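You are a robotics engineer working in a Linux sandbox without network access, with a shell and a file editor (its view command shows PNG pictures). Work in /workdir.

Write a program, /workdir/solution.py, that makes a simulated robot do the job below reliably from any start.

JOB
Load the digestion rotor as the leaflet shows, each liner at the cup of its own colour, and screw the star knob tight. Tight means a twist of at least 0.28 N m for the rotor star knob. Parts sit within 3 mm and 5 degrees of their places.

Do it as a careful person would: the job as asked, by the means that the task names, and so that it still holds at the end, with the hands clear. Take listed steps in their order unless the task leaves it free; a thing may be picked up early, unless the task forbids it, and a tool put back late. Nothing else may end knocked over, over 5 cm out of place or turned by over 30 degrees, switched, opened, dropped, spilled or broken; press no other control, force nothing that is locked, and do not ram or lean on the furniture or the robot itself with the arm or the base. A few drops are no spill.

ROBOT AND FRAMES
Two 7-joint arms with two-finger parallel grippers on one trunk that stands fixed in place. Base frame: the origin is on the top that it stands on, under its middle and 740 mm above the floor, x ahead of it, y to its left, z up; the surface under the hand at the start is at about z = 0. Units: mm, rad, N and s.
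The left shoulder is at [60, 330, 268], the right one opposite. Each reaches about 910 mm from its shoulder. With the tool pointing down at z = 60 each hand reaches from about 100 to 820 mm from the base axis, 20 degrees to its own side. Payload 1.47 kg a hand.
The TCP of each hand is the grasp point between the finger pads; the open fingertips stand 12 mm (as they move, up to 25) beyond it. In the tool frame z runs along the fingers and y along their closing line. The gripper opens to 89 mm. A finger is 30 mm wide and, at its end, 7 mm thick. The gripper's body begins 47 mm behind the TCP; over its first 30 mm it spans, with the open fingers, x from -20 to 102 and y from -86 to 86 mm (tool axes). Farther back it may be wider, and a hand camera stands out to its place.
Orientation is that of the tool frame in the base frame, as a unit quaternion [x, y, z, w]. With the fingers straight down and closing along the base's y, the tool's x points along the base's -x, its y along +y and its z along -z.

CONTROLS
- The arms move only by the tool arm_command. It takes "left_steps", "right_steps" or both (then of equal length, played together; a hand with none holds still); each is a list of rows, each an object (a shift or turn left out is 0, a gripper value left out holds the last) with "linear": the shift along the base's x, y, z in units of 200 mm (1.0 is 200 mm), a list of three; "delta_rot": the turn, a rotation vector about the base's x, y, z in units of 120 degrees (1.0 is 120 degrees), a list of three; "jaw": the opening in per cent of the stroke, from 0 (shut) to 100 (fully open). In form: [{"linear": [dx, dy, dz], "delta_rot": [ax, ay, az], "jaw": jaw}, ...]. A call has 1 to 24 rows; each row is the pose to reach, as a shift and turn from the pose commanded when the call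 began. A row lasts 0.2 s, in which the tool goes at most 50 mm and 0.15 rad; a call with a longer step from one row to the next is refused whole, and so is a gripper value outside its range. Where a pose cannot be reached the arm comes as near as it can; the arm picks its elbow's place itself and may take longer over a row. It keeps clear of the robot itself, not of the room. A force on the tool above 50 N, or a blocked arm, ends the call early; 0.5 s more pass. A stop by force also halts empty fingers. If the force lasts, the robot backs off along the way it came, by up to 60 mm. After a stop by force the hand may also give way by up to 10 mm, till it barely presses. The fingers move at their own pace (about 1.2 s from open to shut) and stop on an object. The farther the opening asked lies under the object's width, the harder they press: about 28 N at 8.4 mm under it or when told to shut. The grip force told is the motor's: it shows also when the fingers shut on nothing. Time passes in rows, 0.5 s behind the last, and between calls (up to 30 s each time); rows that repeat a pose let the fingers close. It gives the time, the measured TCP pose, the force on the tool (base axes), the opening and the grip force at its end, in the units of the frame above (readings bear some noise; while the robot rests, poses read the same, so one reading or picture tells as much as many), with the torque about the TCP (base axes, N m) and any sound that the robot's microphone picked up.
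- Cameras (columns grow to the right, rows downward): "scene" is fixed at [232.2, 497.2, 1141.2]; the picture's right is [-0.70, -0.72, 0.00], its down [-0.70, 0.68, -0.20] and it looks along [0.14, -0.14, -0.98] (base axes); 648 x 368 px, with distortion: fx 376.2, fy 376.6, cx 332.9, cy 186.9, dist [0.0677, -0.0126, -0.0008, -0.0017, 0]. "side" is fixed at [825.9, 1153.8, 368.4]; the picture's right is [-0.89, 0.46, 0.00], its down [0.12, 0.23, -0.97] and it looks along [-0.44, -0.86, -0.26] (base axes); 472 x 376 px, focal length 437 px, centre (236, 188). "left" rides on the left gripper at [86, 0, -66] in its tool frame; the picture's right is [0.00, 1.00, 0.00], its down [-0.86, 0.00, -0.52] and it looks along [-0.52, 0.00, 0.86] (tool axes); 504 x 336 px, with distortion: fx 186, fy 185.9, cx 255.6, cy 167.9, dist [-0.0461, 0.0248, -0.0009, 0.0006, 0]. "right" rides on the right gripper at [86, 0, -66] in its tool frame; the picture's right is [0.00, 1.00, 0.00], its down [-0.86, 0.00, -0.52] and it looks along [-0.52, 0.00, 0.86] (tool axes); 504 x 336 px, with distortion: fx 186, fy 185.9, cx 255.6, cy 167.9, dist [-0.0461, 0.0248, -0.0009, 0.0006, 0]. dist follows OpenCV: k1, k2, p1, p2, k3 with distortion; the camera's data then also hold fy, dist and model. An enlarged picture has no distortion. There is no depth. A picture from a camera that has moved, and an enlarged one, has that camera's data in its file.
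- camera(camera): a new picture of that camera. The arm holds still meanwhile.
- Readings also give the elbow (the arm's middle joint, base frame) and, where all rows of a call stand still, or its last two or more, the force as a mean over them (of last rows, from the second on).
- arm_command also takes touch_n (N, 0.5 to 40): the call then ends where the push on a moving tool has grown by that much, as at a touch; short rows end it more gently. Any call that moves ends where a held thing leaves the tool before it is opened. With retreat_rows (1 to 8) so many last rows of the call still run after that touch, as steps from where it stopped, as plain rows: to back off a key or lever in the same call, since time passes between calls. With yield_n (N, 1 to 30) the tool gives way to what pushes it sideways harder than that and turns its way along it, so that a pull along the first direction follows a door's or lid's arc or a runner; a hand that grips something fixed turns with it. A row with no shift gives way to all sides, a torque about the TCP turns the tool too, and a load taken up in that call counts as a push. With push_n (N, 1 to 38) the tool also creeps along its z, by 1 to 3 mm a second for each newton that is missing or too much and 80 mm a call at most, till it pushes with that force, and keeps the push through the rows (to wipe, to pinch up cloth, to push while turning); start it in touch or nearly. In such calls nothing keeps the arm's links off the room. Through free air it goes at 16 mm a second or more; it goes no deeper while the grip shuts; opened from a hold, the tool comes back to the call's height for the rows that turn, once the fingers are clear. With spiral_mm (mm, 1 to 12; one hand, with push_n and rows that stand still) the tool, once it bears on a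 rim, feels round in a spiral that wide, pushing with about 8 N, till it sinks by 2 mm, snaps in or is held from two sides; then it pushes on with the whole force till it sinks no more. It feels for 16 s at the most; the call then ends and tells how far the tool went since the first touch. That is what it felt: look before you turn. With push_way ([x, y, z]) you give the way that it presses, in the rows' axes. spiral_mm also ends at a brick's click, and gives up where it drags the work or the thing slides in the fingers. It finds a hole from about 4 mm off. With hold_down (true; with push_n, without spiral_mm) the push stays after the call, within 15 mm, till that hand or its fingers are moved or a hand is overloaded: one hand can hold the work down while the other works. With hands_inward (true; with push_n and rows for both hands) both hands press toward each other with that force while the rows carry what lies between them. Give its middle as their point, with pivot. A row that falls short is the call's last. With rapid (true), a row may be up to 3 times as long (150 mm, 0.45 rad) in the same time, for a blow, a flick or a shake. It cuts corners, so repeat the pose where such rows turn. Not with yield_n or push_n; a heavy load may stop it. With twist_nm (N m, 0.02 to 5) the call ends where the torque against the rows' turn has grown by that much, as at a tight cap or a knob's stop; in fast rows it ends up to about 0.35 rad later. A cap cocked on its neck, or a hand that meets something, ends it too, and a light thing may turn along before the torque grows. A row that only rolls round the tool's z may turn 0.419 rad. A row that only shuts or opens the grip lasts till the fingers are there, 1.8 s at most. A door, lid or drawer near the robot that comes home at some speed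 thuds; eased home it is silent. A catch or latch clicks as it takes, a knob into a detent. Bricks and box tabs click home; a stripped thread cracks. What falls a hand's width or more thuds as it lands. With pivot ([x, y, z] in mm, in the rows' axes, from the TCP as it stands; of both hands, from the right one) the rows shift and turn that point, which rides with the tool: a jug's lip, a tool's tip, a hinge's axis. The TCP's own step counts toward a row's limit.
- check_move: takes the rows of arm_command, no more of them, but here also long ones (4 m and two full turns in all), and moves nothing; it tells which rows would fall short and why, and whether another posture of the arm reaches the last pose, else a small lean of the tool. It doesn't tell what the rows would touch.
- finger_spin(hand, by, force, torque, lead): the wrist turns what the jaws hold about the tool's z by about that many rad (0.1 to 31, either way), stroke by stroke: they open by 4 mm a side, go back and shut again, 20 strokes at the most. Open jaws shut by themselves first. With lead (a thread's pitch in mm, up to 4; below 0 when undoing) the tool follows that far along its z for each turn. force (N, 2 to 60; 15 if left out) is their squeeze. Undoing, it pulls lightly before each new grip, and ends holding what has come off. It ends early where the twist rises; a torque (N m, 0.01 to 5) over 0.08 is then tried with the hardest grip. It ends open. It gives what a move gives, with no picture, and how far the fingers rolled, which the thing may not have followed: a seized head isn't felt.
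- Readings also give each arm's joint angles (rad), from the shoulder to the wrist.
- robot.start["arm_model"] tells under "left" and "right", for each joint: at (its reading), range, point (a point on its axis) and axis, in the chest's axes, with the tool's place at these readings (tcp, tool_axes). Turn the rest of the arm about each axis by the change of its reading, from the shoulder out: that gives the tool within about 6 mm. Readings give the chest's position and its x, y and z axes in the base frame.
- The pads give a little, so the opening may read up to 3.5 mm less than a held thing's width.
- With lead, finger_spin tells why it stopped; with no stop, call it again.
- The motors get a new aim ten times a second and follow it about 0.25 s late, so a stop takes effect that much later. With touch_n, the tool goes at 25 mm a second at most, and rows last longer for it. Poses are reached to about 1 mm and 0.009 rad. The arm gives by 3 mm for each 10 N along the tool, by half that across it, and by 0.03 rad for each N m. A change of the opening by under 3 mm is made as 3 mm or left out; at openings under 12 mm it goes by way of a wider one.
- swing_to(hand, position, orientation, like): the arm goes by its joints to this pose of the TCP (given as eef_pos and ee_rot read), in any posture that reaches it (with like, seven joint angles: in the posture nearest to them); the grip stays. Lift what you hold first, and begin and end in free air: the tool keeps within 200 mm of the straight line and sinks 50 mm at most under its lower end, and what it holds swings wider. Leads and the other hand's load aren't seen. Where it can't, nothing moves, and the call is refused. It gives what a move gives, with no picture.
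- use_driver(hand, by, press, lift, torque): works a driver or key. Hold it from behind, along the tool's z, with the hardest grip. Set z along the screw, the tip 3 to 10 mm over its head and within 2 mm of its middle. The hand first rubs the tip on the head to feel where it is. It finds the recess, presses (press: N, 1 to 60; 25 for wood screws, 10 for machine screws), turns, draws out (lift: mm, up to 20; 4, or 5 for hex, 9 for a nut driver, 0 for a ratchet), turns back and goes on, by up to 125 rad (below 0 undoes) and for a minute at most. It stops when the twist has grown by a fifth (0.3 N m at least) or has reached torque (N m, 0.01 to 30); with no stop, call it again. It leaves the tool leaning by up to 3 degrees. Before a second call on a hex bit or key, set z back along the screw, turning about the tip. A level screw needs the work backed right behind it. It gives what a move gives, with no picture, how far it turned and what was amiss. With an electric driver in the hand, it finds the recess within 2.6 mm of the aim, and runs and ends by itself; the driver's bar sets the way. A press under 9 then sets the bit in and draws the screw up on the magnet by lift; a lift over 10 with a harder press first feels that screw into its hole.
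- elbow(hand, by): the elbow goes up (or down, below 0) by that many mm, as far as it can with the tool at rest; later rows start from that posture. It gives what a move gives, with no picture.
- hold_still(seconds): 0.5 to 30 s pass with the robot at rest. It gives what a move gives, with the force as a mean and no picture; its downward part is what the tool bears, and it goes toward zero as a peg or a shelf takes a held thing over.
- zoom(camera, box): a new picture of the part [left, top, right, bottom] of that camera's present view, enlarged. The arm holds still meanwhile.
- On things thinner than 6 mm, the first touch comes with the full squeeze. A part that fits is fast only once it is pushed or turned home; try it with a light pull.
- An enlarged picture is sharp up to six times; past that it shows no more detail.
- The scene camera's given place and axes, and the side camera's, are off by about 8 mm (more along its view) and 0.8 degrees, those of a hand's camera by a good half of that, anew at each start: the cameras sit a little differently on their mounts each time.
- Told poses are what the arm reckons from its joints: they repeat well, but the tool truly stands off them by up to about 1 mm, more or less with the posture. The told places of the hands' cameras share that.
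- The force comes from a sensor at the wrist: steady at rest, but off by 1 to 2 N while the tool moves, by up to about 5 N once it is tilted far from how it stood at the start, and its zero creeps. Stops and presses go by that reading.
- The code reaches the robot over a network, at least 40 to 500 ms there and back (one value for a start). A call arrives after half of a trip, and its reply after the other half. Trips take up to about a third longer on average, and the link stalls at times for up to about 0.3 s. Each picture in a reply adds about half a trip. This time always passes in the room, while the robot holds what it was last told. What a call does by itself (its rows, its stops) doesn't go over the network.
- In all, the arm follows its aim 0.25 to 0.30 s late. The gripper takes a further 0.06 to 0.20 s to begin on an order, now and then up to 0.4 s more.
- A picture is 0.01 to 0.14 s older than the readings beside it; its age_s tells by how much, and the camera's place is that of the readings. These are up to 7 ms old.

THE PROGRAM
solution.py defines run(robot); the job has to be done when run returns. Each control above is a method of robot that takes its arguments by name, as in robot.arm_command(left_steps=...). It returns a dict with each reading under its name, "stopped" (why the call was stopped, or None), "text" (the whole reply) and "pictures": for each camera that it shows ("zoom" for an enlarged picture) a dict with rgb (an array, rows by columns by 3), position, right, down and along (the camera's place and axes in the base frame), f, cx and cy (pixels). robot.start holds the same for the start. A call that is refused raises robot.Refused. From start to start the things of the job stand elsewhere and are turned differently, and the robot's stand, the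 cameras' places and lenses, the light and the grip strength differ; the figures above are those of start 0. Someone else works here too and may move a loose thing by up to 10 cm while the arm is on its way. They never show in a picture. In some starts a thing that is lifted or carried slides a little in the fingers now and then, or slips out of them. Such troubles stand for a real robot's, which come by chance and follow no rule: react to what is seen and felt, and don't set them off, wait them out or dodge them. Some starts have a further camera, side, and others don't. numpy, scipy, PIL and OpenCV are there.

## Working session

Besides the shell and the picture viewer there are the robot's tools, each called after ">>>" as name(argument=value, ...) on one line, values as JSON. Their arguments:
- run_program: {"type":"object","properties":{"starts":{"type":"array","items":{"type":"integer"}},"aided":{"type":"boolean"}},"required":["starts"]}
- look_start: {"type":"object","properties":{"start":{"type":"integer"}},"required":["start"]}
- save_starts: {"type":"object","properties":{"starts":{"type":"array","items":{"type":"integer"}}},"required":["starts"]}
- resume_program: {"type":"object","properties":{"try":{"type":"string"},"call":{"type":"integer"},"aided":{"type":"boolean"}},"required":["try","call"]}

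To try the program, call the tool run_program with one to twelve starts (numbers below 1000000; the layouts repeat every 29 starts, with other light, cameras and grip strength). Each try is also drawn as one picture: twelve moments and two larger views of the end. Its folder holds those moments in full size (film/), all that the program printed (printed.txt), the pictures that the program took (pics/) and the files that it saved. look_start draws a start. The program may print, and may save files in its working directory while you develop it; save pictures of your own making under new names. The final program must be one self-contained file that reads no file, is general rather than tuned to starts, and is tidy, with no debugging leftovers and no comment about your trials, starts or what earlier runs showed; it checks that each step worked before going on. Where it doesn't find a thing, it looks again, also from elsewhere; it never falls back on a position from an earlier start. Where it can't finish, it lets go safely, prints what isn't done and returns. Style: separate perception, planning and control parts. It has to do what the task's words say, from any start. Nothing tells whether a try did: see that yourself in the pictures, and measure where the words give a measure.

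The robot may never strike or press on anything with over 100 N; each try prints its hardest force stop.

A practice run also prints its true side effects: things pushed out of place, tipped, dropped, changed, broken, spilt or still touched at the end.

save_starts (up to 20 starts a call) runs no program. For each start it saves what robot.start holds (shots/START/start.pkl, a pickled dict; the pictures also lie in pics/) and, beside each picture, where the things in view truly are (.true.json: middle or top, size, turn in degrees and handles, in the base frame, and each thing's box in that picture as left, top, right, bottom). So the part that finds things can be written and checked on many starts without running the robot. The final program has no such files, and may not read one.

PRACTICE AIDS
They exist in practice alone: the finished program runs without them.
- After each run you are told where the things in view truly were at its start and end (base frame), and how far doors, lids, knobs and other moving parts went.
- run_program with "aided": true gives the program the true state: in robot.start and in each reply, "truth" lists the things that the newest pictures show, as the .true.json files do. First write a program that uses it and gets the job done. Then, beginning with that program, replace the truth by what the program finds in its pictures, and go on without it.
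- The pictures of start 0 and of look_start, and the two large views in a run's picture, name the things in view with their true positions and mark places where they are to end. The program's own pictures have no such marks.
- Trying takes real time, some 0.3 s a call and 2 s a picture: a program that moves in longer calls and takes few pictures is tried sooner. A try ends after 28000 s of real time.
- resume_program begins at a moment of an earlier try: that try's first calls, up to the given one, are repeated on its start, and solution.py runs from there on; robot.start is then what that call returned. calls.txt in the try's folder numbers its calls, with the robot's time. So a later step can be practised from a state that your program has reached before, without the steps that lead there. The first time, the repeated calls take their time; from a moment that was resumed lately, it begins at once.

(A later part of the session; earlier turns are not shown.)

```bash
cd /workdir; head -c 29000 src/i_job.py
```

```text
# ======================================================================================
# The job
# ======================================================================================

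class Unfinished(Exception):
    """The job can't be carried on."""


class RotorInDoubt(Trouble):
    """The rotor, or what is on it, is not as it was thought to be."""


class GripInDoubt(Trouble):
    """The held part may not sit in the fingers as it was thought to."""


SEAT_HEIGHTS = {SLEEVE: 14.0, LINER: 14.0, LID: 110.0, CROSS: 123.0, KNOB: 153.0}   # of a seated part's underside
AIMED_TWIST, LEAST_TWIST = 0.43, 0.34   # N m, both with a margin over the 0.28 that is asked
SUPPORTS = {LINER: SLEEVE, LID: LINER}
GOOD_PLAN = 6.0   # the worth from which no better plan is looked for
HANDY = -10.0     # the worth from which a grip on a fallen part is likely to stand it up
SURE = 0.6   # the outline score from which a thing counts as seen


@dataclass(frozen=True)
class Seat:
    """Where a part belongs: at one of the four cups, or on the spindle."""
    kind: Kind
    cup: int = None
    colour: str = None

    def __str__(self):
        return self.kind.name + (f" at the {self.colour} cup" if self.colour else "")

    @property
    def pose(self):
        """In the rotor's frame."""
        middle = np.zeros(3) if self.cup is None else CUP_CIRCLE * toward(self.cup * np.pi / 2)
        return Pose.standing(*middle[:2], SEAT_HEIGHTS[self.kind])

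    @property
    def rim(self):
        """The height at which the part's underside meets what it goes into or over."""
        if self.kind in SUPPORTS:
            return SEAT_HEIGHTS[SUPPORTS[self.kind]] + SUPPORTS[self.kind].height
        return CUP_TOP if self.kind is SLEEVE else SPINDLE_TOP

    @property
    def hover(self):
        """The height at which the part's underside is carried over the rotor."""
        return max(OVER_ROTOR, self.rim + (55 if self.kind is CROSS else 35))

    def let_go(self, hold):
        """How far over its seat a part is let go: a liner slides the last bit, since fingers can't follow it into its sleeve."""
        if self.kind is not LINER:
            return 0.0
        lowest = hold.inverse().place(hand_skin(GRIPS[LINER].width))[:, 2].min()
        return max(self.rim + 3.0 - self.pose.p[2] - lowest, 0.0)

    def holds(self, part):
        """Whether a part, with its pose in the rotor's frame, sits well within the tolerances."""
        middle = part.kind.height / 2 * UP
        askew = abs(wrap(part.pose.yaw, np.pi / 2)) if part.kind is CROSS else 0.0
        return np.linalg.norm(part.pose.place(middle) - self.pose.place(middle)) < 2.4 and max(part.pose.tilt, askew) < 0.06

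    def bears(self, part):
        """Whether a part, with its pose in the rotor's frame, is on this seat, well or not."""
        return part.pose.tilt < 0.1 and level_distance(part.pose.p, self.pose.p) < 5 and -5 < part.pose.p[2] - self.pose.p[2] < 13

    def takes(self, part):
        return part.kind is self.kind and (part.kind is not LINER or part.colour == self.colour)


@dataclass
class Plan:
    """How a part is to be taken."""
    worth: float
    hand: Hand
    part: Thing
    tool: Pose
    width: float    # of the part where it is gripped
    spare: float = PICK_SPARE
    direct: bool = False   # whether this grip can also seat it


class Bench:
    """What is known of the table, and the looking that keeps it up to date."""

    def __init__(self, robot):
        self.robot = robot
        self.hands = [Hand(robot, side) for side in ("left", "right")]
        self.hand, self.idle = self.hands
        self.rotor = self.leaflet = self.colours = None
        self.doubt = 35.0
        self.loose = []     # parts on the table
        self.lost = []      # parts that are no longer where they were last seen
        self.loaded = {}    # seat: part, with its pose in the rotor's frame
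        self.table = []     # spots where parts have stood

    # ---- What is known

    def assembly(self):
        return dict(zip(self.loaded, carried(self.rotor.pose, self.loaded.values())))

    def things(self):
        return [self.rotor, *self.assembly().values(), *self.loose]

    def room(self, other_arm=None):
        """What is in the way of the working arm, or of the idle one if the other arm's shape is given."""
        other_arm = self.idle.shape() if other_arm is None else other_arm
        return Room(self.things() + self.lost + MAST + other_arm, self.leaflet, self.doubt)

    def room_for(self, hand):
        """What will be in a hand's way once it is the working one."""
        return self.room() if hand is self.hand else self.room(self.hand.arm.shape(self.berths(self.hand)[0]))

    def berths(self, hand):
        other = next(other for other in self.hands if other is not hand)
        return parking_poses(hand.arm, self.room([]), np.linspace(other.arm.shoulder, self.rotor.pose.p, 8))

    def screens(self, but=None):
        """What may hide a thing from the working hand's camera."""
        hand = self.hand
        near = [fingers(hand.tool, hand.gap)] + ([hand.load] if hand.held else [])
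        return [thing for thing in self.things() + MAST + hand.shape(0.0)[:2] + near
                if but is None or thing.kind is not but.kind or np.linalg.norm(thing.pose.p - but.pose.p) > 12]

    def free_spots(self, arm, room):
        """Spots of the table to leave a part at, those with much room round them and easy to reach first."""
        spots = np.array([(a + b) / 2 for a, b in itertools.combinations_with_replacement(self.table, 2)]) * [1, 1, 0]
        worth = np.minimum(room.distance(spots + 10 * UP), 90)
        worth -= 0.2 * np.maximum(np.abs(level_distance(spots, arm.shoulder) - 430) - 110, 0) + 0.03 * level_distance(spots, self.rotor.pose.p)
        chosen = []
        for spot in spots[np.argsort(-worth)]:
            if len(chosen) < 15 and all(level_distance(spot, other) > 50 for other in chosen):
                chosen.append(spot)
        return chosen

    def missing(self):
        """The kinds of which fewer parts are known than the kit has."""
        known = [*self.loose, *self.loaded.values(), *([self.hand.held] if self.hand.held else [])]
        return [kind for kind, count in KIT.items() if sum(part.kind is kind for part in known) < count]

    # ---- The first survey

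    def survey(self):
        self.find_rotor_and_leaflet()
        self.hands.sort(key=lambda hand: level_distance(hand.arm.shoulder, self.rotor.pose.p))
        self.take_over(self.hands[0])
        pictures = []
        for picture in self.tour(self.rotor.pose.p, 350.0):
            pictures.append(picture)
            self.look_for_standing(picture)
        leaflet, evidence = refine_leaflet(pictures, self.leaflet)
        if evidence > 0.4:
            self.leaflet, self.doubt = leaflet, 6.0
        self.search()

    def find_rotor_and_leaflet(self):
        pictures = [Picture(self.robot.start["pictures"][name]) for name in ("scene", "left", "right")]
        for roll in (0.0, 1.6, -1.6, None):
            self.leaflet, evidence = find_leaflet(pictures[-6:])
            centre = self.leaflet.place([0, -150, 0]) if evidence > 0.35 else np.array([350.0, 0, 0])
            pose, self.colours, score = max((find_rotor(picture, centre, 450) for picture in pictures[-3:]),
                                            key=lambda found: found[2])
            if evidence > 0.35 and score > 0.5:
                self.rotor = Thing(ROTOR, pose)
                return
            if roll is not None:
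                for hand in self.hands:
                    start = polar(hand.arm, hand.tool)
                    with suppress(Trouble):
                        hand.follow([polar_leg(hand.arm, start, np.array([start[0], 300, 500, roll, 0, 0, 0]))])
                pictures += [Picture(self.robot.camera(camera="scene")["pictures"]["scene"])]
                pictures += [hand.picture() for hand in self.hands]
        raise Unfinished("the rotor and its leaflet were not found")

    def take_over(self, hand):
        """Makes a hand the working one, with the other arm parked."""
        self.hand, self.idle = sorted(self.hands, key=lambda other: other is not hand)
        for goal in self.berths(self.idle)[:12]:
            with suppress(Trouble):
                self.idle.travel(goal, self.room(hand.shape()))
                break
        if not hand.calibrated:
            self.calibrate()

    def visit(self, spot, height):
        """Takes the hand over a spot with its camera on four sides in turn, yielding at each."""
        rolls = np.array([-2.2, -0.75, 0.75, 2.2]) * (-1 if self.hand.arm.roll(self.hand.tool) > 0 else 1)
        for roll in rolls:
            goal = viewing_pose(self.hand.arm, self.room(), spot, height, roll, self.hand.skin())
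            if goal is not None:
                with suppress(Trouble):
                    self.hand.travel(goal, self.room())
                    yield

    def tour(self, spot, height):
        return (self.hand.picture() for _ in self.visit(spot, height))

    def calibrate(self):
        """Finds how the hand's camera sits on its mount, and with that the rotor's true place."""
        for height in (265.0, 310.0, 240.0, 285.0):
            self.hand.mount[:] = 0
            sightings = []
            for _ in self.visit(self.rotor.pose.p, height):
                picture = self.hand.close_up(self.rotor.pose.place(arc(115 if sightings else 140, 12, 16)[0]))
                rotor = self.sight_rotor(picture, 27.0)
                if rotor is not None:
                    sightings.append((picture, rotor))
                    self.rotor = Thing(ROTOR, Pose.standing(*rotor.pose.p[:2], yaw=rotor.pose.yaw))
            if len(sightings) >= 3:
                rotor, misfit = fit_mount(sightings, self.rotor, self.loaded.values())
                log("calibration", self.hand.side, self.hand.mount[:3] * 1e3, self.hand.mount[3:], misfit, [t.score for _, t in sightings])
                if misfit < 0.45:
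                    self.rotor, self.hand.calibrated = rotor, True
                    return
        raise Unfinished("the rotor could not be measured")

    def sight_rotor(self, picture, depth):
        """The rotor as it appears in a picture, from a camera whose distance is in doubt by `depth`; or None."""
        riders = self.loaded.values()
        if riders:
            rotor, colours = find_loaded_rotor(picture, self.rotor, riders, self.colours), self.colours
        else:
            pose, colours, _ = find_rotor(picture, self.rotor.pose.p, 130)
            quarter = colours.index(self.colours[0])
            rotor, colours = Thing(ROTOR, pose @ Pose.standing(0, 0, yaw=quarter * np.pi / 2)), colours[quarter:] + colours[:quarter]
        rotor = settle_at_any_depth(picture, rotor, carried(rotor.pose, riders), 4.5, depth)
        rotor = fit_pose(picture, rotor, carried(rotor.pose, riders), HELD if depth else STANDING)
        log("sight rotor", rotor.score, rotor.pose.p, rotor.pose.yaw)
        if rotor.score < 0.4:
            return None
        self.colours = colours
        return rotor

    def check_rotor(self):
        """Looks at the rotor from above until it is seen; returns whether it has moved."""
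        before = self.rotor.pose
        for _ in self.visit(before.p, 330.0):
            rotor = self.sight_rotor(self.hand.close_up(before.place(arc(200, 12, 16)[0])), 0.0)
            if rotor is not None:
                self.rotor = Thing(ROTOR, Pose.standing(*rotor.pose.p[:2], yaw=rotor.pose.yaw))
                return level_distance(rotor.pose.p, before.p) > 4 or abs(wrap(rotor.pose.yaw - before.yaw)) > 0.05
        raise Unfinished("the rotor is no longer to be seen")

    # ---- Keeping track of the loose parts

    def bare_room(self):
        """What stands on the table and stays there when an arm moves."""
        return replace(self.room(), things=self.things() + MAST + [hand.shape(0.0)[0] for hand in self.hands])

    def admit(self, picture, part):
        """Counts a part in if a close-up bears it out and it is none of those already known."""
        if part.kind is LINER:
            part.colour = band_colour(picture, part, self.screens())
        known = [*self.loose, *self.assembly().values()]
        named = part.kind is not LINER or part.colour not in [other.colour for other in known] + [None]
        apart = all(np.linalg.norm(part.middle - other.middle) > 24 for other in known)
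        log("found", part.kind.name, part.middle, np.degrees(part.pose.tilt), part.score, part.colour, coloured_like(picture, part), apart)
        if part.score > SURE and named and apart and coloured_like(picture, part):
            self.loose.append(part)
            self.lost = [other for other in self.lost if other.kind in self.missing()]
            return True
        return False

    def look_for_standing(self, picture):
        """Adds the missing parts that a wide picture hints at."""
        room = self.bare_room()
        hints = find_parts(picture, self.missing(), self.rotor.pose.p, 640, self.screens(), room.could_stand)
        for hint in [hint for hint in hints if hint.score > 0.35][:20]:
            if hint.kind in self.missing() and room.in_front(hint.top, picture.pose.p):
                close = self.hand.close_up(thing_skin(hint))
                part = fit_pose(close, settle(close, hint, self.screens(), 7.5, any_yaw=True), self.screens(), STANDING)
                if self.admit(close, part) and not self.lost:
                    self.table.append(part.pose.p)

    def look_for_fallen(self, spot):
        """Adds the lost parts that lie round a spot, on the table or on other things."""
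        room, screens = self.bare_room(), self.screens()
        picture = self.hand.close_up(spot * [1, 1, 0] + arc(190.0, 20.0, 16)[0])
        eye = picture.pose.p
        debug_picture(picture, [], [], "search")

        def could_lie(middles):
            return (room.distance(middles, 30.0) > 5) & ~hidden(middles, eye, room.things) & room.in_front(middles, eye)

        for perched, kind in itertools.product((False, True), KIT):
            if not any(part.kind is kind for part in self.lost) or perched and level_distance(spot, self.rotor.pose.p) > 150:
                continue
            search = (self.rotor.pose.p, 120.0, PERCHES) if perched else (spot, 240.0, RESTS[kind])
            for hint in find_fallen(picture, kind, *search, could_lie)[:4]:
                log("fallen?", kind.name, hint.middle, np.degrees(hint.pose.tilt), hint.score)
                if kind in self.missing():
                    close = self.hand.close_up(thing_skin(hint, 1.3))
                    part = settle_fallen(close, hint, screens, 8.0)
                    debug_picture(close, [part], screens, "fallen")
                    if shown_share(close, part, screens) > 0.5:
                        self.admit(close, part)

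    def review(self, picture):
        """Brings the parts that a picture shows well up to date; those that are gone are looked for in it."""
        for part in list(self.loose):
            screens = self.screens(part)
            if picture.scale(part.top) < 0.5 or level_distance(part.top, picture.pose.p) > 260 \
                    or shown_share(picture, part, screens) < (0.7 if part.stands else 0.5):
                continue
            if part.stands:
                view, seen = picture, fit_pose(picture, settle(picture, part, screens, 6.0), screens, STANDING)
                seen.pose = Pose.standing(*seen.pose.p[:2], yaw=seen.pose.yaw)
            else:
                view = self.hand.close_up(thing_skin(part, 1.3))
                seen = find_again(view, part, screens, 8.0)
                log("review fallen", seen.kind.name, seen.middle, seen.middle - part.middle, np.degrees(seen.pose.tilt), seen.score)
                debug_picture(view, [seen], screens, "review")
            if seen.score > 0.7 or seen.score > (0.35 if part.stands else 0.5) and coloured_like(view, seen):
                part.pose, part.score = seen.pose, seen.score
            else:
                log("gone", part.kind.name, part.pose.p, seen.score)
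                self.loose.remove(part)
                self.lost.append(part)
        if self.missing():
            self.look_for_standing(picture)

    def search(self, far=True):
        """Looks round the spots where parts were lost and then, if `far`, all over the table, until all parts are known."""
        ring = self.rotor.pose.p + 300 * toward(self.leaflet.yaw + np.radians([0, 180, -60, -120]))
        for spot in [part.pose.p for part in self.lost] + ([self.rotor.pose.p, *ring] if far else []):
            if not self.missing():
                return
            for picture in self.tour(spot, 320.0):
                self.review(picture)
                if self.lost:
                    self.look_for_fallen(spot)
                if not self.missing():
                    return


class Loader:
    """The steps of the leaflet."""
    TRIES = 10

    def __init__(self, bench):
        self.bench = bench
        self.checked = set()   # seats whose parts were seen to sit well
        self.tried = []        # tool poses that the present step has used
        self.twist = None      # of the knob, once it is tight

    @property
    def hand(self):
        return self.bench.hand

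    def seats(self):
        """All seats in the leaflet's order; within a step, the cup that is most hemmed in by the robot comes first."""
        bench = self.bench
        cups = sorted(enumerate(bench.colours), key=lambda cup: level_distance(
            bench.rotor.pose.place(Seat(SLEEVE, *cup).pose.p), bench.hands[0].arm.shoulder))
        return [Seat(kind, *cup) for kind in (SLEEVE, LINER, LID) for cup in cups] + [Seat(CROSS), Seat(KNOB)]

    def work(self):
        """Goes through the steps in their order, trying again after any trouble."""
        troubles = Counter()
        while self.twist is None:
            seat = next((seat for seat in self.seats() if seat not in self.checked), None)
            try:
                if seat is None:
                    self.twist = self.tighten()
                else:
                    self.load(seat)
            except Trouble as trouble:
                print(f"{seat or 'tightening'}: {trouble}")
                troubles[seat] += 1
                if troubles[seat] == self.TRIES:
                    raise Unfinished(f"{self.TRIES} tries at one step failed")
                with suppress(Trouble):
                    self.recover(seat, trouble)

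    def load(self, seat):
        if self.hand.held:
            self.check_grip()
            if not (seat.takes(self.hand.held) and self.put_options(self.hand, seat, self.hand.held, self.hand.width)):
                self.set_aside()
        if self.hand.held is None:
            self.fetch(seat)
        if seat not in self.bench.loaded:
            self.insert(seat)
        self.inspect(seat)
        self.checked.add(seat)
        self.tried.clear()

    @contextmanager
    def trying(self, tool):
        """Notes a tool pose that leads to trouble."""
        try:
            yield
        except Trouble:
            self.tried.append(tool)
            raise

    def untried_first(self, options):
        """Ranks (worth, tool pose) pairs anew, so that a second try differs from the first."""
        ranked = [(worth - 8 * sum(tool.is_near(other, 15.0, 0.15) for other in self.tried), tool) for worth, tool in options]
        return sorted(ranked, key=lambda option: -option[0])

    # ---- Taking a part

    def put_options(self, hand, seat, held, width, room=None):
        """Tool poses at which a hand seats a part held in this way, best first."""
        rotor, let_go = self.bench.rotor.pose, seat.let_go(held.pose)
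        if -held.pose.R[2, 2] < np.cos(0.15 if seat.kind is KNOB else 0.65) or let_go > 32:
            return []
        place = rotor @ seat.pose.raised(let_go)
        outward = None if seat.cup is None else heading(place.p - rotor.p)
        room = (room or self.bench.room()).cleared(place.p, SLEEVE, LINER)
        turns = QUARTER_TURNS if seat.kind is CROSS else ANY_TURN
        return self.untried_first(put_poses(hand.arm, room, held.pose, width + RELEASE_SPARE, place, turns,
                                            seat.hover - place.p[2], outward))

    def plans(self, hand, seat, parts):
        """Ways for a hand to take one of these standing parts for a seat."""
        plans, room, grip = [], self.bench.room_for(hand), GRIPS[seat.kind]
        styles = [(12 * abs(lean) + 9 * grip.depths.index(depth), lean, depth) for lean in np.radians(LEANS) for depth in grip.depths]
        for cost, lean, depth in sorted(styles, key=lambda style: style[0]):
            if any(plan.worth > max(11 - cost, 0) for plan in plans):
                break
            for part in parts:
                picks = self.untried_first(pick_poses(hand.arm, room, part, lean, depth))
                for worth, tool in picks[:3 if part.kind is CROSS else 1]:
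                    puts = self.put_options(hand, seat, held_by(tool, part), grip.width, room)
                    worth = (min(worth, puts[0][0]) if puts else worth - 45) - cost - 4 * self.bench.hands.index(hand)
                    plans.append(Plan(worth, hand, part, tool, grip.width, direct=bool(puts)))
        return plans

    def best_plan(self, seat, parts):
        """The best way to take one of these standing parts, with the arm nearer to the rotor if that does well; or None."""
        plans = []
        for hand in self.bench.hands:
            if not any(plan.worth > GOOD_PLAN for plan in plans):
                plans += self.plans(hand, seat, parts)
        return max(plans, key=lambda plan: plan.worth, default=None)

    def righting_options(self, hand, part, spare=PICK_SPARE):
        room = self.bench.room_for(hand)
        return self.untried_first(righting_poses(hand.arm, room, part, spare, self.bench.free_spots(hand.arm, room)))

    def righting_plan(self):
        """The best way to take a part that has fallen, or has landed on something; or None."""
        fallen, plans = [part for part in self.bench.loose if not part.stands], []
        for part in fallen:
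            if part.upright and (plan := self.best_plan(self.seat_of(part), [part])):
                return replace(plan, direct=False)
        for hand, spare, part in itertools.product(self.bench.hands, (PICK_SPARE, 7.0), fallen):
            if not part.upright and not any(plan.worth > HANDY for plan in plans):
                cost = 6 * self.bench.hands.index(hand) + 0.5 * (PICK_SPARE - spare)
                plans += [Plan(worth - cost, hand, part, tool, GRIPS[part.kind].girth, spare)
                          for worth, tool in self.righting_options(hand, part, spare)[:1]]
        return max(plans, key=lambda plan: plan.worth, default=None)

    def clearing_plan(self, parts):
        """A way to take away the standing part that is nearest to one of these; or None."""
        def nearness(other):
            return min(distance_to(part, thing_skin(other)).min() for part in parts)

        for other in sorted((other for other in self.bench.loose if other.stands and other not in parts), key=nearness):
            plan = self.best_plan(self.seat_of(other), [other]) if nearness(other) < 70 else None
            if plan is not None:
                return replace(plan, direct=False)
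        return None

    def seat_of(self, part):
        return next(seat for seat in self.seats() if seat.takes(part) and seat not in self.bench.loaded)

    def count_in_seated(self):
        """Counts as loaded what was taken for loose, but is on its seat."""
        bench = self.bench
        for seat, part in itertools.product(self.seats(), list(bench.loose)):
            rider = carried(bench.rotor.pose.inverse(), [part])[0]
            if seat not in bench.loaded and seat.takes(part) and seat.bears(rider):
                bench.loose.remove(part)
                bench.loaded[seat] = rider

    def fetch(self, seat):
        """Takes a part for an empty seat. Before that it stands up what has fallen, and moves what is in the way or badly placed."""
        bench = self.bench
        for _ in range(10):
            if seat not in bench.loaded and not any(map(seat.takes, bench.loose)):
                bench.search()
            self.count_in_seated()
            if seat in bench.loaded:
                return
            parts = list(filter(seat.takes, bench.loose))
            if not parts:
                raise Unfinished(f"no part was found for the {seat}")
            plan = self.righting_plan() or self.best_plan(seat, [part for part in parts if part.stands]) or self.clearing_plan(parts)
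            if plan is None:
                raise Unfinished(f"the part for the {seat} is out of reach")
            log("choice", plan.hand.side, plan.worth, plan.direct)
            if plan.hand is not self.hand:
                bench.take_over(plan.hand)
            self.pick(plan)
            if plan.direct:
                return
            self.set_aside()
        raise Trouble("no grip was found that can seat the part")

    def pick(self, plan):
        bench, hand, part = self.bench, self.hand, plan.part
        planned, gap = replace(part), plan.width + plan.spare
        hand.set_gap(gap)
        with self.trying(plan.tool):
            hand.travel(plan.tool.raised(OVER_PARTS), bench.room())
        bench.review(hand.picture())
        if part not in bench.loose:
            raise Trouble("the part is no longer where it was")
        if planned.upright and part.upright:
            tools = [plan.tool.shifted(part.pose.p - planned.pose.p) if not part.kind.period else part.pose @ planned.pose.inverse() @ plan.tool]
            options = best_descents(hand.arm, bench.room().without(part), tools, gap, OVER_PARTS)
        else:
            options = [] if planned.upright else self.righting_options(hand, part, plan.spare)
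        if not options:
            raise Trouble("the way down to the part is not free")
        tool = max(options, key=lambda option: option[0] + 4 * option[1].is_near(plan.tool, 15.0, 0.15))[1]
        log("pick", part.kind.name, part.colour, part.pose.p, "moved", part.middle - planned.middle, part.score, polar(hand.arm, tool))
        with self.trying(tool):
            if not tool.is_near(plan.tool, 15.0, 0.15):
                hand.travel(tool.raised(OVER_PARTS), bench.room())
            self.grip(part, tool, plan.width)
            self.unstick()
            bench.loose.remove(part)
            hand.move(tool.raised(OVER_PARTS), 30.0)
        self.check_grip()

    def grip(self, part, tool, width):
        """Comes down on a part from straight above, with a look just over it and another beside it, and closes on it."""
        hand = self.hand
        hand.check_way(tool)
        hand.move(tool.raised(hand.tool.p[2] - tool.p[2]))
        brink = thing_skin(part)[:, 2].max() + 8 - tool.place(hand.skin())[:, 2].min()
        for stop in (tool.raised(brink), tool):
            if hand.feel_down(stop, touch=5.0) and hand.tool.p[2] > tool.p[2] + 2.0:
                raise Trouble("the fingers met something on the way down")
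            seen = self.confirm(part)
        hand.close_on(width)
        held = held_by(hand.tool, seen)
        hand.held = held.shifted(held.middle * [0, -1, 0])

    def confirm(self, part):
        """The part from close by, if it is still where the fingers are heading."""
        picture, screens = self.hand.close_up(thing_skin(part, 1.3)), self.bench.screens(part)
        if part.stands:
            seen = fit_pose(picture, settle(picture, part, screens, 3.0), screens, STANDING)
        else:
            seen = find_again(picture, part, screens, 4.0)
        log("confirm", part.kind.name, seen.score, seen.middle - part.middle, shown_share(picture, part, screens))
        debug_picture(picture, [seen], screens, "confirm")
        if seen.score < 0.4 or level_distance(seen.middle, part.middle) > 4.5:
            raise Trouble("the part is no longer where it was")
        return seen

    def unstick(self):
        """Lifts a gripped part a little, and leaves it if it doesn't come freely."""
        hand = self.hand
        tool = hand.tool
        if hand.play(straight(tool, tool.raised(12), 4.0), touch_n=10.0) and hand.grips:
            hand.play([tool, tool])
            hand.release()
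            raise Trouble("the part does not come free")

    def check_grip(self):
        if not self.hand.grips:
            raise Trouble("the part has left the fingers")

    # ---- Setting a part down

    def set_down_pose(self):
        """A tool pose that leaves the held part on the table, as upright as may be, where a good grip is to be had if it can."""
        hand, room = self.hand, self.bench.room()
        ga
```

```bash
cd /workdir; tail -c +29001 src/i_job.py
```

```text
p, spots = hand.width + RELEASE_SPARE, self.bench.free_spots(hand.arm, room)
        for tilt, rest in rests_of(hand.held, gap):
            lying, tools = tilt > 1.3, []
            for spot in spots:
                options = put_poses(hand.arm, room, rest.inverse(), gap, Pose.standing(*spot), ANY_TURN[::4 if lying else 1], OVER_PARTS)
                for _, tool in self.untried_first(options)[:6 if lying else 1]:
                    part = carried(tool, [hand.held])[0]
                    if room.distance(thing_skin(part), 30.0).min() > 12:
                        tools.append(tool)
                        if self.is_handy(part):
                            return tool
            if tools:
                return tools[0]
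        raise Unfinished(f"there is no free spot to set the {hand.held.kind.name} down")

    def is_handy(self, part):
        """Whether one grip would take a part on from there: to its seat or, if it lies, to standing."""
        if part.upright:
            plan = self.best_plan(self.seat_of(part), [part.shifted(-part.lowest * UP)])
            return plan is not None and plan.direct
        return not part.kind.long or any(worth > HANDY for worth, _ in self.righting_options(self.hand, part))

    def glance_at_held(self):
        """Brings the held part's pose up to date if it can be made out."""
        hand = self.hand
        with suppress(Trouble):
            self.measure_held(hand.close_up(thing_skin(hand.load, 1.5)))
        self.check_grip()

    def set_aside(self):
        """Leaves the held part on the table."""
        bench, hand = self.bench, self.hand
        self.glance_at_held()
        planned = self.set_down_pose()
        place = planned @ hand.held.pose
        log("set down", hand.held.kind.name, place.p, np.degrees(place.tilt), polar(hand.arm, planned))
        with self.trying(planned):
            hand.travel(planned.raised(OVER_PARTS), bench.room())
            self.glance_at_held()
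            tool = place @ hand.held.pose.inverse()
            if not tool.is_near(planned, 8.0, 0.06):
                raise Trouble("the part has slid in the fingers")
            hand.check_way(tool)
            hand.move(tool.raised(30), 25.0)
            hand.feel_down(tool.raised(-tool.place(hand_skin(round(hand.gap)))[:, 2].min() - 5), [tool.p[2]])
        self.check_grip()
        part = hand.load
        log("  down", hand.tool.p - tool.p, hand.read("contact_force"), hand.read("joint angles"))
        hand.release()
        if part.upright and abs(part.lowest) < 6:
            bench.loose.append(replace(part, pose=Pose.standing(*part.pose.p[:2], yaw=part.pose.yaw)))
        else:
            bench.lost.append(part)
        hand.move(tool.raised(OVER_PARTS), 30.0)
        bench.search(far=False)

    # ---- Seating a part

    def measure_held(self, picture):
        hand = self.hand
        self.check_grip()
        shade = fingers(hand.tool, hand.gap - 4.0)   # right beside the pads, a part's edges are lost in their shade
        seen = find_held(picture, hand.load, hand.tool, [shade])
        change = hand.held.pose.inverse() @ hand.tool.inverse() @ seen.pose
        log("held", seen.score, "shift", change.p, "turn", Rotation.from_matrix(change.R).as_rotvec(degrees=True), "gap", hand.gap)
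        debug_picture(picture, [seen], [shade], "held")
        if seen.score < (0.5 if seen.pose.is_near(hand.load.pose, 4.0, 0.1) else SURE):
            raise GripInDoubt("the part in the fingers could not be made out")
        hand.held = replace(hand.held, pose=hand.tool.inverse() @ seen.pose)

    def measure(self, picture, thing, slack):
        screens = self.bench.screens(thing)
        seen = fit_pose(picture, settle(picture, thing, screens, 4.5), screens, slack)
        log("measure", thing.kind.name, seen.score, "shift", seen.pose.p - thing.pose.p, "top", seen.top - thing.top, "tilt", np.degrees(seen.pose.tilt))
        debug_picture(picture, [seen], screens, "measure")
        if seen.score < 0.35:
            raise RotorInDoubt(f"the {thing.kind.name} is not where it was")
        return seen

    def aim(self, seat, place, whole):
        """Measures the held part and its seat in one picture; returns the part's pose when seated."""
        bench, hand = self.bench, self.hand
        below = replace(seat, kind=SUPPORTS.get(seat.kind))
        support = bench.rotor if whole or below not in bench.loaded else bench.assembly()[below]
        picture = hand.close_up(np.vstack([thing_skin(hand.load), thing_skin(support)]))
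        self.measure_held(picture)
        seen = self.measure(picture, support, STANDING if support is bench.rotor else LEANING)
        if support is bench.rotor:
            bench.rotor = replace(seen, pose=Pose.standing(*seen.pose.p, yaw=seen.pose.yaw))
            middle = bench.rotor.pose.place(seat.pose.p)
        else:
            middle = seen.top + (seat.pose.p[2] - seat.rim) * UP
            ideal = (bench.rotor.pose.place(seat.pose.p) - middle) * [1, 1, 0]
            middle += ideal * min(0.4 / np.linalg.norm(ideal), 1.0)
        yaw = place.yaw - (wrap(place.yaw - bench.rotor.pose.yaw, np.pi / 2) if seat.kind is CROSS else 0)
        return Pose.standing(*middle, yaw=yaw)

    def insert(self, seat):
        bench, hand = self.bench, self.hand
        options = self.put_options(hand, seat, hand.held, hand.width)
        if not options:
            raise Trouble("this grip can't seat the part")
        if seat.kind is KNOB:
            options.sort(key=lambda option: -min(hand.arm.roll(option[1]), 2.1) - min(option[0], 8))
        tool = options[0][1]
        self.tried.append(tool)
        log("put", seat, options[0][0], polar(hand.arm, tool))
        place = tool @ hand.held.pose
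        hand.travel(tool.raised(seat.hover - place.p[2]), bench.room())
        place = self.aim(seat, place, whole=True)
        hover = min(seat.hover, seat.rim + (55 if seat.kind is CROSS else 35)) - place.p[2]
        for _ in range(3):
            hand.move(place.raised(hover) @ hand.held.pose.inverse(), 25.0)
            place = self.aim(seat, place, whole=False)
            log("  off", hand.load.pose.p - place.p, np.degrees(hand.load.pose.tilt), hand.read("joint angles"))
            if level_distance(hand.load.pose.p, place.p) < 1.5 and hand.load.pose.tilt < 0.03:
                break
        tool = place @ hand.held.pose.inverse()
        hand.check_way(tool.raised(seat.let_go(hand.held.pose)))
        rim = tool.p[2] + seat.rim - seat.pose.p[2]
        hand.move(tool.raised(rim - tool.p[2] + 8), 15.0)
        edges = [rim, tool.p[2]] + {CROSS: [tool.p[2] + 15], KNOB: [rim - 5]}.get(seat.kind, [])
        free = THREAD_LENGTH if seat.kind is KNOB else seat.let_go(hand.held.pose)
        touched = False
        for touch in (4.0, 7.0, 10.0):
            touched |= hand.feel_down(tool.raised(free - (0.0 if seat.kind is LINER and free > 2 else 5.0)), edges, touch)
            self.check_grip()
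            if hand.tool.p[2] < tool.p[2] + free + 1.5 or hand.read("contact_force")[2] > 6:
                break
        short = hand.tool.p[2] - tool.p[2] - free
        log("  down", touched, "short", short, hand.tool.p - tool.p, hand.read("contact_force"), hand.gap)
        if short > 3.5:
            hand.move(hand.tool.raised(hover - free - short), 10.0)
            raise GripInDoubt(f"the part stopped {short:.0f} mm short of its seat")
        if not touched and not free:
            hand.move(hand.tool.raised(hover - short), 10.0)
            raise RotorInDoubt("the part did not meet its seat")
        if seat.kind is KNOB:
            hand.twist(max(free_turns(hand.arm, bench.room(), hand.tool)[1] * KNOB_STEP, -4.5), axis=place.p, push_n=5.0)
            log("  twisted", hand.tool.p - tool.p, hand.read("contact_force"))
        pose = hand.load.pose.raised(0.0 if seat.kind is KNOB else -free - short)
        bench.loaded[seat] = replace(hand.held, pose=bench.rotor.pose.inverse() @ pose)
        hand.release()
        hand.move(hand.tool.raised(max(70.0, OVER_ROTOR + 25 - hand.tool.p[2])), 20.0)

    def sight(self, seat):
        """Measures a loaded part from where the hand is or, failing that, from other sides."""
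        bench, hand = self.bench, self.hand
        for _ in itertools.chain([None], bench.visit(bench.assembly()[seat].pose.p, 265.0)):
            part = bench.assembly()[seat]
            with suppress(Trouble):
                picture = hand.close_up(thing_skin(part))
                seen = self.measure_knob(picture, part) if seat.kind is KNOB else self.measure(picture, part, LEANING)
                log("  coloured", coloured_like(picture, seen))
                if seen.score > (SURE if seat.kind is KNOB else 0.75) or seen.score > 0.5 and coloured_like(picture, seen):
                    bench.loaded[seat] = replace(seen, pose=bench.rotor.pose.inverse() @ seen.pose)
                    return seen
        return None

    def inspect(self, seat):
        """Checks that a part sits in its place, and takes it out again if not."""
        bench, hand = self.bench, self.hand
        part = self.sight(seat)
        if part is None:
            bench.lost.append(bench.assembly()[seat])
            del bench.loaded[seat]
            raise Trouble("the part is not in its seat")
        log("  seated", seat, bench.loaded[seat].pose.p - seat.pose.p, np.degrees(part.pose.tilt))
        if seat.kind is KNOB or seat.holds(bench.loaded[seat]):
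            return
        room = bench.room().cleared(part.pose.p, SLEEVE, LINER, part.kind)
        for lean in np.radians(LEANS):
            for _, tool in pick_poses(hand.arm, room, part, lean, GRIPS[part.kind].depths[-1])[:1]:
                rise = seat.hover - part.pose.p[2]
                hand.set_gap(GRIPS[part.kind].width + RELEASE_SPARE)
                hand.travel(tool.raised(rise), bench.room())
                self.grip(part, tool, GRIPS[part.kind].width)
                self.unstick()
                del bench.loaded[seat]
                hand.move(tool.raised(rise), 8.0)
                raise Trouble("the part sat off its place")
        raise Unfinished(f"the {seat} sits off its place")

    # ---- The knob

    def measure_knob(self, picture, knob):
        """The knob on the spindle, at any height of the thread and any turn."""
        screens = self.bench.screens(knob)
        guesses = [replace(knob, pose=Pose.standing(*knob.pose.p[:2], SEAT_HEIGHTS[KNOB] + height))
                   for height in np.arange(0, THREAD_LENGTH + 1, 1.5)]
        seen = max((settle(picture, guess, screens, 4.5, any_yaw=True) for guess in guesses), key=lambda thing: thing.score)
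        seen = fit_pose(picture, seen, screens, UPRIGHT)
        log("knob off axis", seen.pose.p - self.bench.rotor.pose.p)
        log("measure knob", seen.score, seen.pose.p - knob.pose.p, seen.pose.p[2], seen.pose.yaw)
        debug_picture(picture, [seen], screens, "knob")
        if seen.score < 0.35:
            raise Trouble("the knob could not be made out")
        return seen

    def tighten(self):
        """Runs the knob down its thread, stroke by stroke, and tightens it; returns the twist."""
        bench, hand, seat = self.bench, self.hand, Seat(KNOB)
        knob = self.sight(seat)
        if knob is None:
            self.checked.discard(seat)
            raise Trouble("the knob is not to be seen on the spindle")
        room = bench.room().cleared(knob.pose.p, KNOB)
        grips = pick_poses(hand.arm, room, knob, 0.0, 13.0, rise=70.0)
        if not grips:
            raise Unfinished("the knob is out of the hand's reach")
        wrench = Wrench(hand, grips[0][1], *free_turns(hand.arm, room, grips[0][1]))
        log("wrench", wrench.stroke, knob.pose.p[2])
        hand.set_gap(GRIPS[KNOB].width + PICK_SPARE)
        hand.travel(wrench.tool.raised(70), bench.room())
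        hand.move(wrench.tool.raised(25), 25.0)
        if hand.feel_down(wrench.tool, touch=5.0):
            raise Trouble("the fingers met something on the way down")
        twist, left = 0.0, knob.pose.p[2] - seat.pose.p[2]
        for _ in range(80):
            if wrench.run(slowly=left - wrench.sunk < 2.0):
                twist = wrench.tighten(AIMED_TWIST)
            if twist >= LEAST_TWIST or wrench.sunk > left + 4.0:
                break
        hand.set_gap(GRIPS[KNOB].width + PICK_SPARE)
        hand.move(hand.tool.raised(70), 20.0)
        if twist < LEAST_TWIST:
            raise Trouble("the knob did not come tight")
        if self.sight(seat) is None or abs(bench.loaded[seat].pose.p[2] - seat.pose.p[2]) > 2.4:
            raise Trouble("the knob is tight but not down on the cross")
        return twist

    # ---- After trouble

    def recover(self, seat, trouble):
        """Gets the hand back into free air, and the knowledge of the table up to date."""
        bench, hand = self.bench, self.hand
        if hand.held and not hand.grips:
            part, hand.held = hand.load, None
            log("lost at", part.pose.p, hand.gap)
            if level_distance(part.pose.p, bench.rotor.pose.p) < 150:
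                self.doubt_last_step()
            if seat and seat.takes(part) and level_distance(part.pose.p, bench.rotor.pose.place(seat.pose.p)) < 12:
                bench.loaded[seat] = replace(part, pose=seat.pose)
            else:
                bench.lost.append(replace(part, pose=Pose.standing(*part.pose.p[:2])))
        self.back_off()
        bench.review(hand.picture())
        if isinstance(trouble, (RotorInDoubt, GripInDoubt)) and bench.check_rotor():
            self.doubt_last_step()
        if hand.held is None:
            bench.search(far=False)
        elif isinstance(trouble, GripInDoubt):
            self.set_aside()

    def doubt_last_step(self):
        """Has the parts that lie uppermost on the rotor inspected again."""
        kinds = [seat.kind for seat in self.bench.loaded]
        self.checked = {seat for seat in self.checked if seat.kind is not kinds[-1]}

    def back_off(self):
        """Opens empty fingers, and lifts the hand over the parts on the table."""
        hand = self.hand
        if hand.held is None:
            hand.set_gap(max(hand.gap + 3, hand.width + RELEASE_SPARE))
        lowest = hand.tool.place(hand.skin())[:, 2].min()
        with suppress(Trouble):
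            if lowest < OVER_PARTS:
                hand.move(hand.tool.raised(OVER_PARTS - lowest), 20.0)

    # ---- The end

    def outstanding(self):
        """The steps that are not done."""
        if self.bench.rotor is None:
            return ["everything"]
        return [str(seat) for seat in self.seats() if seat not in self.checked] + ["tightening the knob"]

    def stand_back(self):
        """Sets down what is still held, and takes the hand well clear of the things."""
        hand = self.hand
        for _ in range(3):
            if hand.held and hand.grips:
                with suppress(Trouble, Unfinished):
                    self.back_off()
                    self.set_aside()
        with suppress(Trouble):
            if hand.held and hand.grips:
                hand.feel_down(hand.tool.raised(-hand.load.lowest - 5))
                hand.release()
            hand.held = None
            self.back_off()
            hand.move(hand.tool.raised(max(OVER_ROTOR + 120 - hand.tool.p[2], 0)))


def run(robot):
    loader = Loader(Bench(robot))
    try:
        loader.bench.survey()
        log("parts", [(part.kind.name, part.colour, part.pose.p.round()[:2].tolist()) for part in loader.bench.loose], loader.bench.missing())
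        loader.work()
        print(f"The rotor is loaded and the knob tightened to {loader.twist:.2f} N m.")
    except (Trouble, Unfinished) as reason:
        print(f"Stopped because {reason}. Not done: {', '.join(loader.outstanding())}.")
    loader.stand_back()
```

```bash
cd /workdir; cat src/b_perception.py; ls runs/026_start39 runs/026_start39/film | head -60; cat truth.py
```

```text
# ======================================================================================
# Perception
# ======================================================================================

class Picture:
    """A picture with its camera. `mount` is that camera's correction (turn, shift), shared by its pictures."""

    def __init__(self, shot, mount=None):
        self.rgb = shot["rgb"]
        self.size = np.array(self.rgb.shape[1::-1])
        self.mount = np.zeros(6) if mount is None else mount
        u, _, v = np.linalg.svd(np.column_stack([shot["right"], shot["down"], shot["along"]]))
        self.told = Pose(np.asarray(shot["position"], float), u @ v)
        self.focal = np.array([shot["f"], shot.get("fy", shot["f"])])
        self.centre = np.array([shot["cx"], shot["cy"]]) - 0.5
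        self.dist = shot.get("dist")
        self._maps = {}

    @property
    def pose(self):
        return self.told @ Pose(self.mount[3:], spin(self.mount[:3]))

    def project(self, points):
        """Pixel places of points; what lies behind or far beside the camera lands outside the picture."""
        pose = self.pose
        local = (points - pose.p) @ pose.R
        ray = local[..., :2] / np.maximum(local[..., 2:], 1e-3)
        if self.dist is not None:
            k1, k2, p1, p2, k3 = self.dist
            x, y = ray[..., 0], ray[..., 1]
            r2 = np.minimum(x * x + y * y, 3.0)
            gain = 1 + r2 * (k1 + r2 * (k2 + r2 * k3))
            ray = np.stack([x * gain + 2 * p1 * x * y + p2 * (r2 + 2 * x * x),
                            y * gain + 2 * p2 * x * y + p1 * (r2 + 2 * y * y)], axis=-1)
        return np.clip(ray * self.focal + self.centre, -3e4, 3e4)

    def inside(self, pixels, border=1.0):
        return np.all((pixels >= border) & (pixels <= self.size - 1 - border), axis=-1)

    def scale(self, point):
        """Pixels per mm at a point."""
        pose = self.pose
        return self.focal[0] / max((point - pose.p) @ pose.R[:, 2], 1.0)

    def smooth(self, sigma):
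        """The picture, blurred by about sigma pixels, on a logarithmic scale."""
        key = "smooth", round(np.log2(max(sigma, 0.7)) * 2)
        if key not in self._maps:
            blurred = cv2.GaussianBlur(self.rgb.astype(np.float32), (0, 0), 2 ** (key[1] / 2))
            self._maps[key] = np.log(blurred + 20)
        return self._maps[key]

    def edge_directions(self, sigma):
        """Per pixel, cosine and sine of twice the edge normal's angle, fading where there is only grain."""
        key = "edges", round(np.log2(max(sigma, 0.7)) * 2)
        if key not in self._maps:
            image = self.smooth(sigma)
            gx, gy = cv2.Scharr(image, -1, 1, 0) / 32, cv2.Scharr(image, -1, 0, 1) / 32
            xx, yy, xy = (gx * gx).sum(2), (gy * gy).sum(2), (gx * gy).sum(2)
            grain = max(6 * np.quantile((xx + yy)[::4, ::4], 0.35), (0.02 / 2 ** (key[1] / 2)) ** 2)
            self._maps[key] = np.dstack([xx - yy, 2 * xy]) / (xx + yy + grain)[..., None]
        return self._maps[key]

    def colour(self, points):
        """The median colour at these points, or None if most of them are out of view."""
        pixels = self.project(points)
        seen = self.inside(pixels)
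        return np.median(sample(self.rgb, pixels[seen]), axis=0) if seen.mean() >= 0.5 else None


def sample(image, pixels):
    """Interpolated values of an image at pixel places of any shape; 0 outside."""
    flat = pixels.reshape(-1, 2).astype(np.float32)
    padded = np.concatenate([flat, np.zeros((-len(flat) % 512, 2), np.float32)]).reshape(-1, 512, 2)
    values = cv2.remap(image, padded, None, cv2.INTER_LINEAR)
    return values.reshape(-1, *image.shape[2:])[:len(flat)].reshape(pixels.shape[:-1] + image.shape[2:])


def hue_and_saturation(rgb):
    hsv = cv2.cvtColor(np.asarray(rgb, np.float32).reshape(1, -1, 3) / 255, cv2.COLOR_RGB2HSV)
    hsv = hsv.reshape(np.shape(rgb))
    return hsv[..., 0], hsv[..., 1]


def hue_gaps(hue):
    """How far a hue lies from each of the four marking colours, in degrees."""
    return np.abs(wrap(np.asarray(hue)[..., None] - np.array(list(HUES.values())), 360.0))


# ---- The leaflet and the rotor, from afar ---------------------------------------------

LEAFLET_STEP = 12.0
LEAFLET_PRINT = (  # the dark patches of its face: across, up, half width, half height, darkness
    (-150, 172, 43, 24, 1.0), (-150, 205, 8, 25, 0.7), (-52, 170, 42, 22, 0.4), (-52, 205, 33, 26, 0.8),
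    (50, 170, 40, 22, 0.4), (50, 205, 30, 26, 0.35), (152, 170, 37, 22, 0.4), (152, 205, 28, 26, 0.25),
    (-152, 42, 37, 30, 0.4), (-152, 88, 30, 14, 0.9), (-52, 22, 52, 16, 0.45), (-52, 76, 19, 15, 1.2),
    (52, 48, 46, 28, 1.0), (52, 85, 36, 34, 1.0), (152, 68, 45, 45, 1.1), (-70, 288, 135, 11, 0.5),
    (-17, 128, 12, 10, 1.0))


def leaflet_pattern():
    """Sample places across and up the leaflet's face, and how light it is at each."""
    across = np.arange(-LEAFLET_WIDTH / 2, LEAFLET_WIDTH / 2 - 1, LEAFLET_STEP) + LEAFLET_STEP / 2
    up = np.arange(0, LEAFLET_LENGTH - 1, LEAFLET_STEP) + LEAFLET_STEP / 2
    light = np.zeros((len(up), len(across)))
    for u, v, half_u, half_v, darkness in LEAFLET_PRINT:
        reach = np.hypot((across[None] - u) / (half_u + 3), (up[:, None] - v) / (half_v + 3))
        light = np.minimum(light, -darkness * np.clip((1.15 - reach) / 0.4, 0, 1))
    return across, up, light


def leaflet_face(pose, across, up):
    """Points on the face of a leaflet whose x runs along its foot and whose y points to the wall."""
    slope = np.array([0.0, np.sin(LEAFLET_LEAN), np.cos(LEAFLET_LEAN)])
    return pose.place(up[:, None, None] * slope + across[None, :, None] * np.array([1.0, 0.0, 0.0]))


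def leaflet_likeness(pictures, points, patterns, windows):
    """Evidence for each pattern (a column, with its window) in each set of face points (a row)."""
    total = 0.0
    for picture in pictures:
        pixels = picture.project(points)
        seen = picture.inside(pixels).astype(np.float32)
        sigma = 4 * picture.focal[0] / max(picture.pose.p[2] - 100, 200)
        light = sample(picture.smooth(sigma)[..., 1].copy(), pixels) * seen
        count = np.maximum(seen @ windows, 1.0)
        light_sum, pattern_sum = light @ windows, seen @ patterns
        joint = light @ patterns - light_sum * pattern_sum / count
        light_spread = light ** 2 @ windows - light_sum ** 2 / count + count * 0.01
        pattern_spread = seen @ patterns ** 2 - pattern_sum ** 2 / count + 1.0
        total = total + np.maximum(joint, 0) ** 2 / (light_spread * pattern_spread) * count / windows.sum(0)
    return total


def refine_leaflet(pictures, guess):
    across, up, light = leaflet_pattern()
    pattern = light.reshape(-1, 1)

    def moved(x):
        return Pose(guess.p + [x[0], x[1], 0], turn(x[2] / 200) @ guess.R)

    def cost(x):
        points = leaflet_face(moved(x), across, up).reshape(1, -1, 3)
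        return -leaflet_likeness(pictures, points, pattern, np.ones_like(pattern)).item()

    best = minimize(cost, np.zeros(3), method="Nelder-Mead",
                    options={"initial_simplex": np.vstack([np.zeros(3), 8 * np.eye(3)]), "xatol": 0.5, "fatol": 1e-3})
    return moved(best.x), -best.fun


def find_leaflet(pictures):
    """The pose of the leaflet's foot and the evidence for it, searched all over the table."""
    across, up, light = leaflet_pattern()
    strip = np.arange(-900, 901, LEAFLET_STEP)
    shifts = len(strip) - len(across) + 1
    patterns, windows = np.zeros((2, len(up), len(strip), shifts), np.float32)
    for i in range(shifts):
        patterns[:, i:i + len(across), i], windows[:, i:i + len(across), i] = light, 1
    patterns, windows = patterns.reshape(-1, shifts), windows.reshape(-1, shifts)
    distances = np.arange(100, 850, 18.0)
    found = []
    for yaw in np.radians(np.arange(-180, 1, 6.0)):
        feet = [Pose(distance * turn(yaw)[:, 1], turn(yaw)) for distance in distances]
        points = np.array([leaflet_face(foot, strip, up).reshape(-1, 3) for foot in feet], np.float32)
        evidence = leaflet_likeness(pictures, points, patterns, windows)
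        i, j = np.unravel_index(evidence.argmax(), evidence.shape)
        found.append((evidence[i, j], feet[i].shifted((strip[j] - across[0]) * feet[i].R[:, 0])))
    found.sort(key=lambda item: -item[0])
    return max((refine_leaflet(pictures, pose) for _, pose in found[:4]), key=lambda item: item[1])


def table_grid(centre, reach, step, height):
    axis = np.arange(-reach, reach + step / 2, step)
    x, y = np.meshgrid(centre[0] + axis, centre[1] + axis)
    return np.dstack([x, y, np.full_like(x, height)])


def ring_kernel(step, *rings):
    """A filter that adds up the weighted means over rings, each given as (inner, outer, weight)."""
    half = int(max(ring[1] for ring in rings) / step) + 1
    radius = np.hypot(*np.mgrid[-half:half + 1, -half:half + 1]) * step
    kernel = np.zeros_like(radius)
    for inner, outer, weight in rings:
        cover = np.clip(np.minimum(radius - inner if inner else step, outer - radius) / step + 0.5, 0, 1)
        kernel += weight * cover / cover.sum()
    return kernel.astype(np.float32)


def find_rotor(picture, centre, reach):
    """The rotor, by its four coloured cups: its pose, their colours in turn, and a score up to 1."""
    step = 3.0 if reach > 150 else 1.5
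    grid = table_grid(centre, reach + PLATE_RADIUS, step, CUP_TOP - 4)
    hue, saturation = hue_and_saturation(sample(picture.rgb, picture.project(grid)))
    members = np.clip((saturation[..., None] - 0.22) / 0.2, 0, 1) * np.clip(2 - hue_gaps(hue) / [12, 10, 30, 20], 0, 1)
    kernel = ring_kernel(step, (CUP_INNER - 1, CUP_OUTER, 1.0), (0, 9, -0.5), (36, 42, -1.0))
    rings = cv2.filter2D(members.astype(np.float32), -1, kernel)
    any_ring = np.maximum(rings.max(2), 0)
    best = (-1.0,)
    for yaw in np.radians(np.arange(0, 90, step)):
        offsets = np.rint(CUP_CIRCLE / step * toward(yaw + np.arange(4) * np.pi / 2)[:, :2]).astype(int)
        total = sum(np.roll(any_ring, (-dy, -dx), (0, 1)) for dx, dy in offsets)
        row, column = np.unravel_index(total.argmax(), total.shape)
        if total[row, column] > best[0]:
            best = total[row, column], yaw, row, column, offsets
    _, yaw, row, column, offsets = best
    match = rings[(row + offsets[:, 1]) % len(rings), (column + offsets[:, 0]) % len(rings)]
    cups, colours = linear_sum_assignment(-match)
    pose = Pose.standing(*grid[row, column, :2], yaw=yaw)
    return pose, [list(HUES)[i] for i in colours], match[cups, colours].mean()

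runs/026_start39:
calls.txt
d001_confirm.jpg
d002_confirm.jpg
d003_held.jpg
d004_measure.jpg
d005_held.jpg
d006_measure.jpg
d007_measure.jpg
d008_confirm.jpg
d009_confirm.jpg
d010_held.jpg
d011_measure.jpg
d012_held.jpg
d013_measure.jpg
d014_measure.jpg
d015_confirm.jpg
d016_confirm.jpg
d017_held.jpg
d018_measure.jpg
d019_held.jpg
d020_measure.jpg
d021_measure.jpg
d022_confirm.jpg
d023_confirm.jpg
d024_held.jpg
d025_measure.jpg
d026_held.jpg
d027_measure.jpg
d028_measure.jpg
d029_confirm.jpg
d030_confirm.jpg
d031_held.jpg
d032_measure.jpg
d033_held.jpg
d034_measure.jpg
d035_held.jpg
d036_measure.jpg
d037_measure.jpg
d038_confirm.jpg
d039_confirm.jpg
d040_held.jpg
d041_measure.jpg
d042_held.jpg
d043_measure.jpg
d044_measure.jpg
d045_confirm.jpg
d046_confirm.jpg
d047_held.jpg
d048_measure.jpg
d049_held.jpg
d050_measure.jpg
d051_held.jpg
d052_measure.jpg
d053_measure.jpg
d054_confirm.jpg
d055_confirm.jpg
d056_held.jpg
d057_measure.jpg
d058_held.jpg
import json,glob,pickle,os
import numpy as np
def things(n):
    out=[]
    for f in sorted(glob.glob(f'/workdir/shots/{n}/pics/*.true.json')):
        for t in json.load(open(f))['things']:
            if not any(o['name']==t['name'] and o['centre']==t['centre'] for o in out): out.append(t)
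    return out
def start(n): return pickle.load(open(f'/workdir/shots/{n}/start.pkl','rb'))
```

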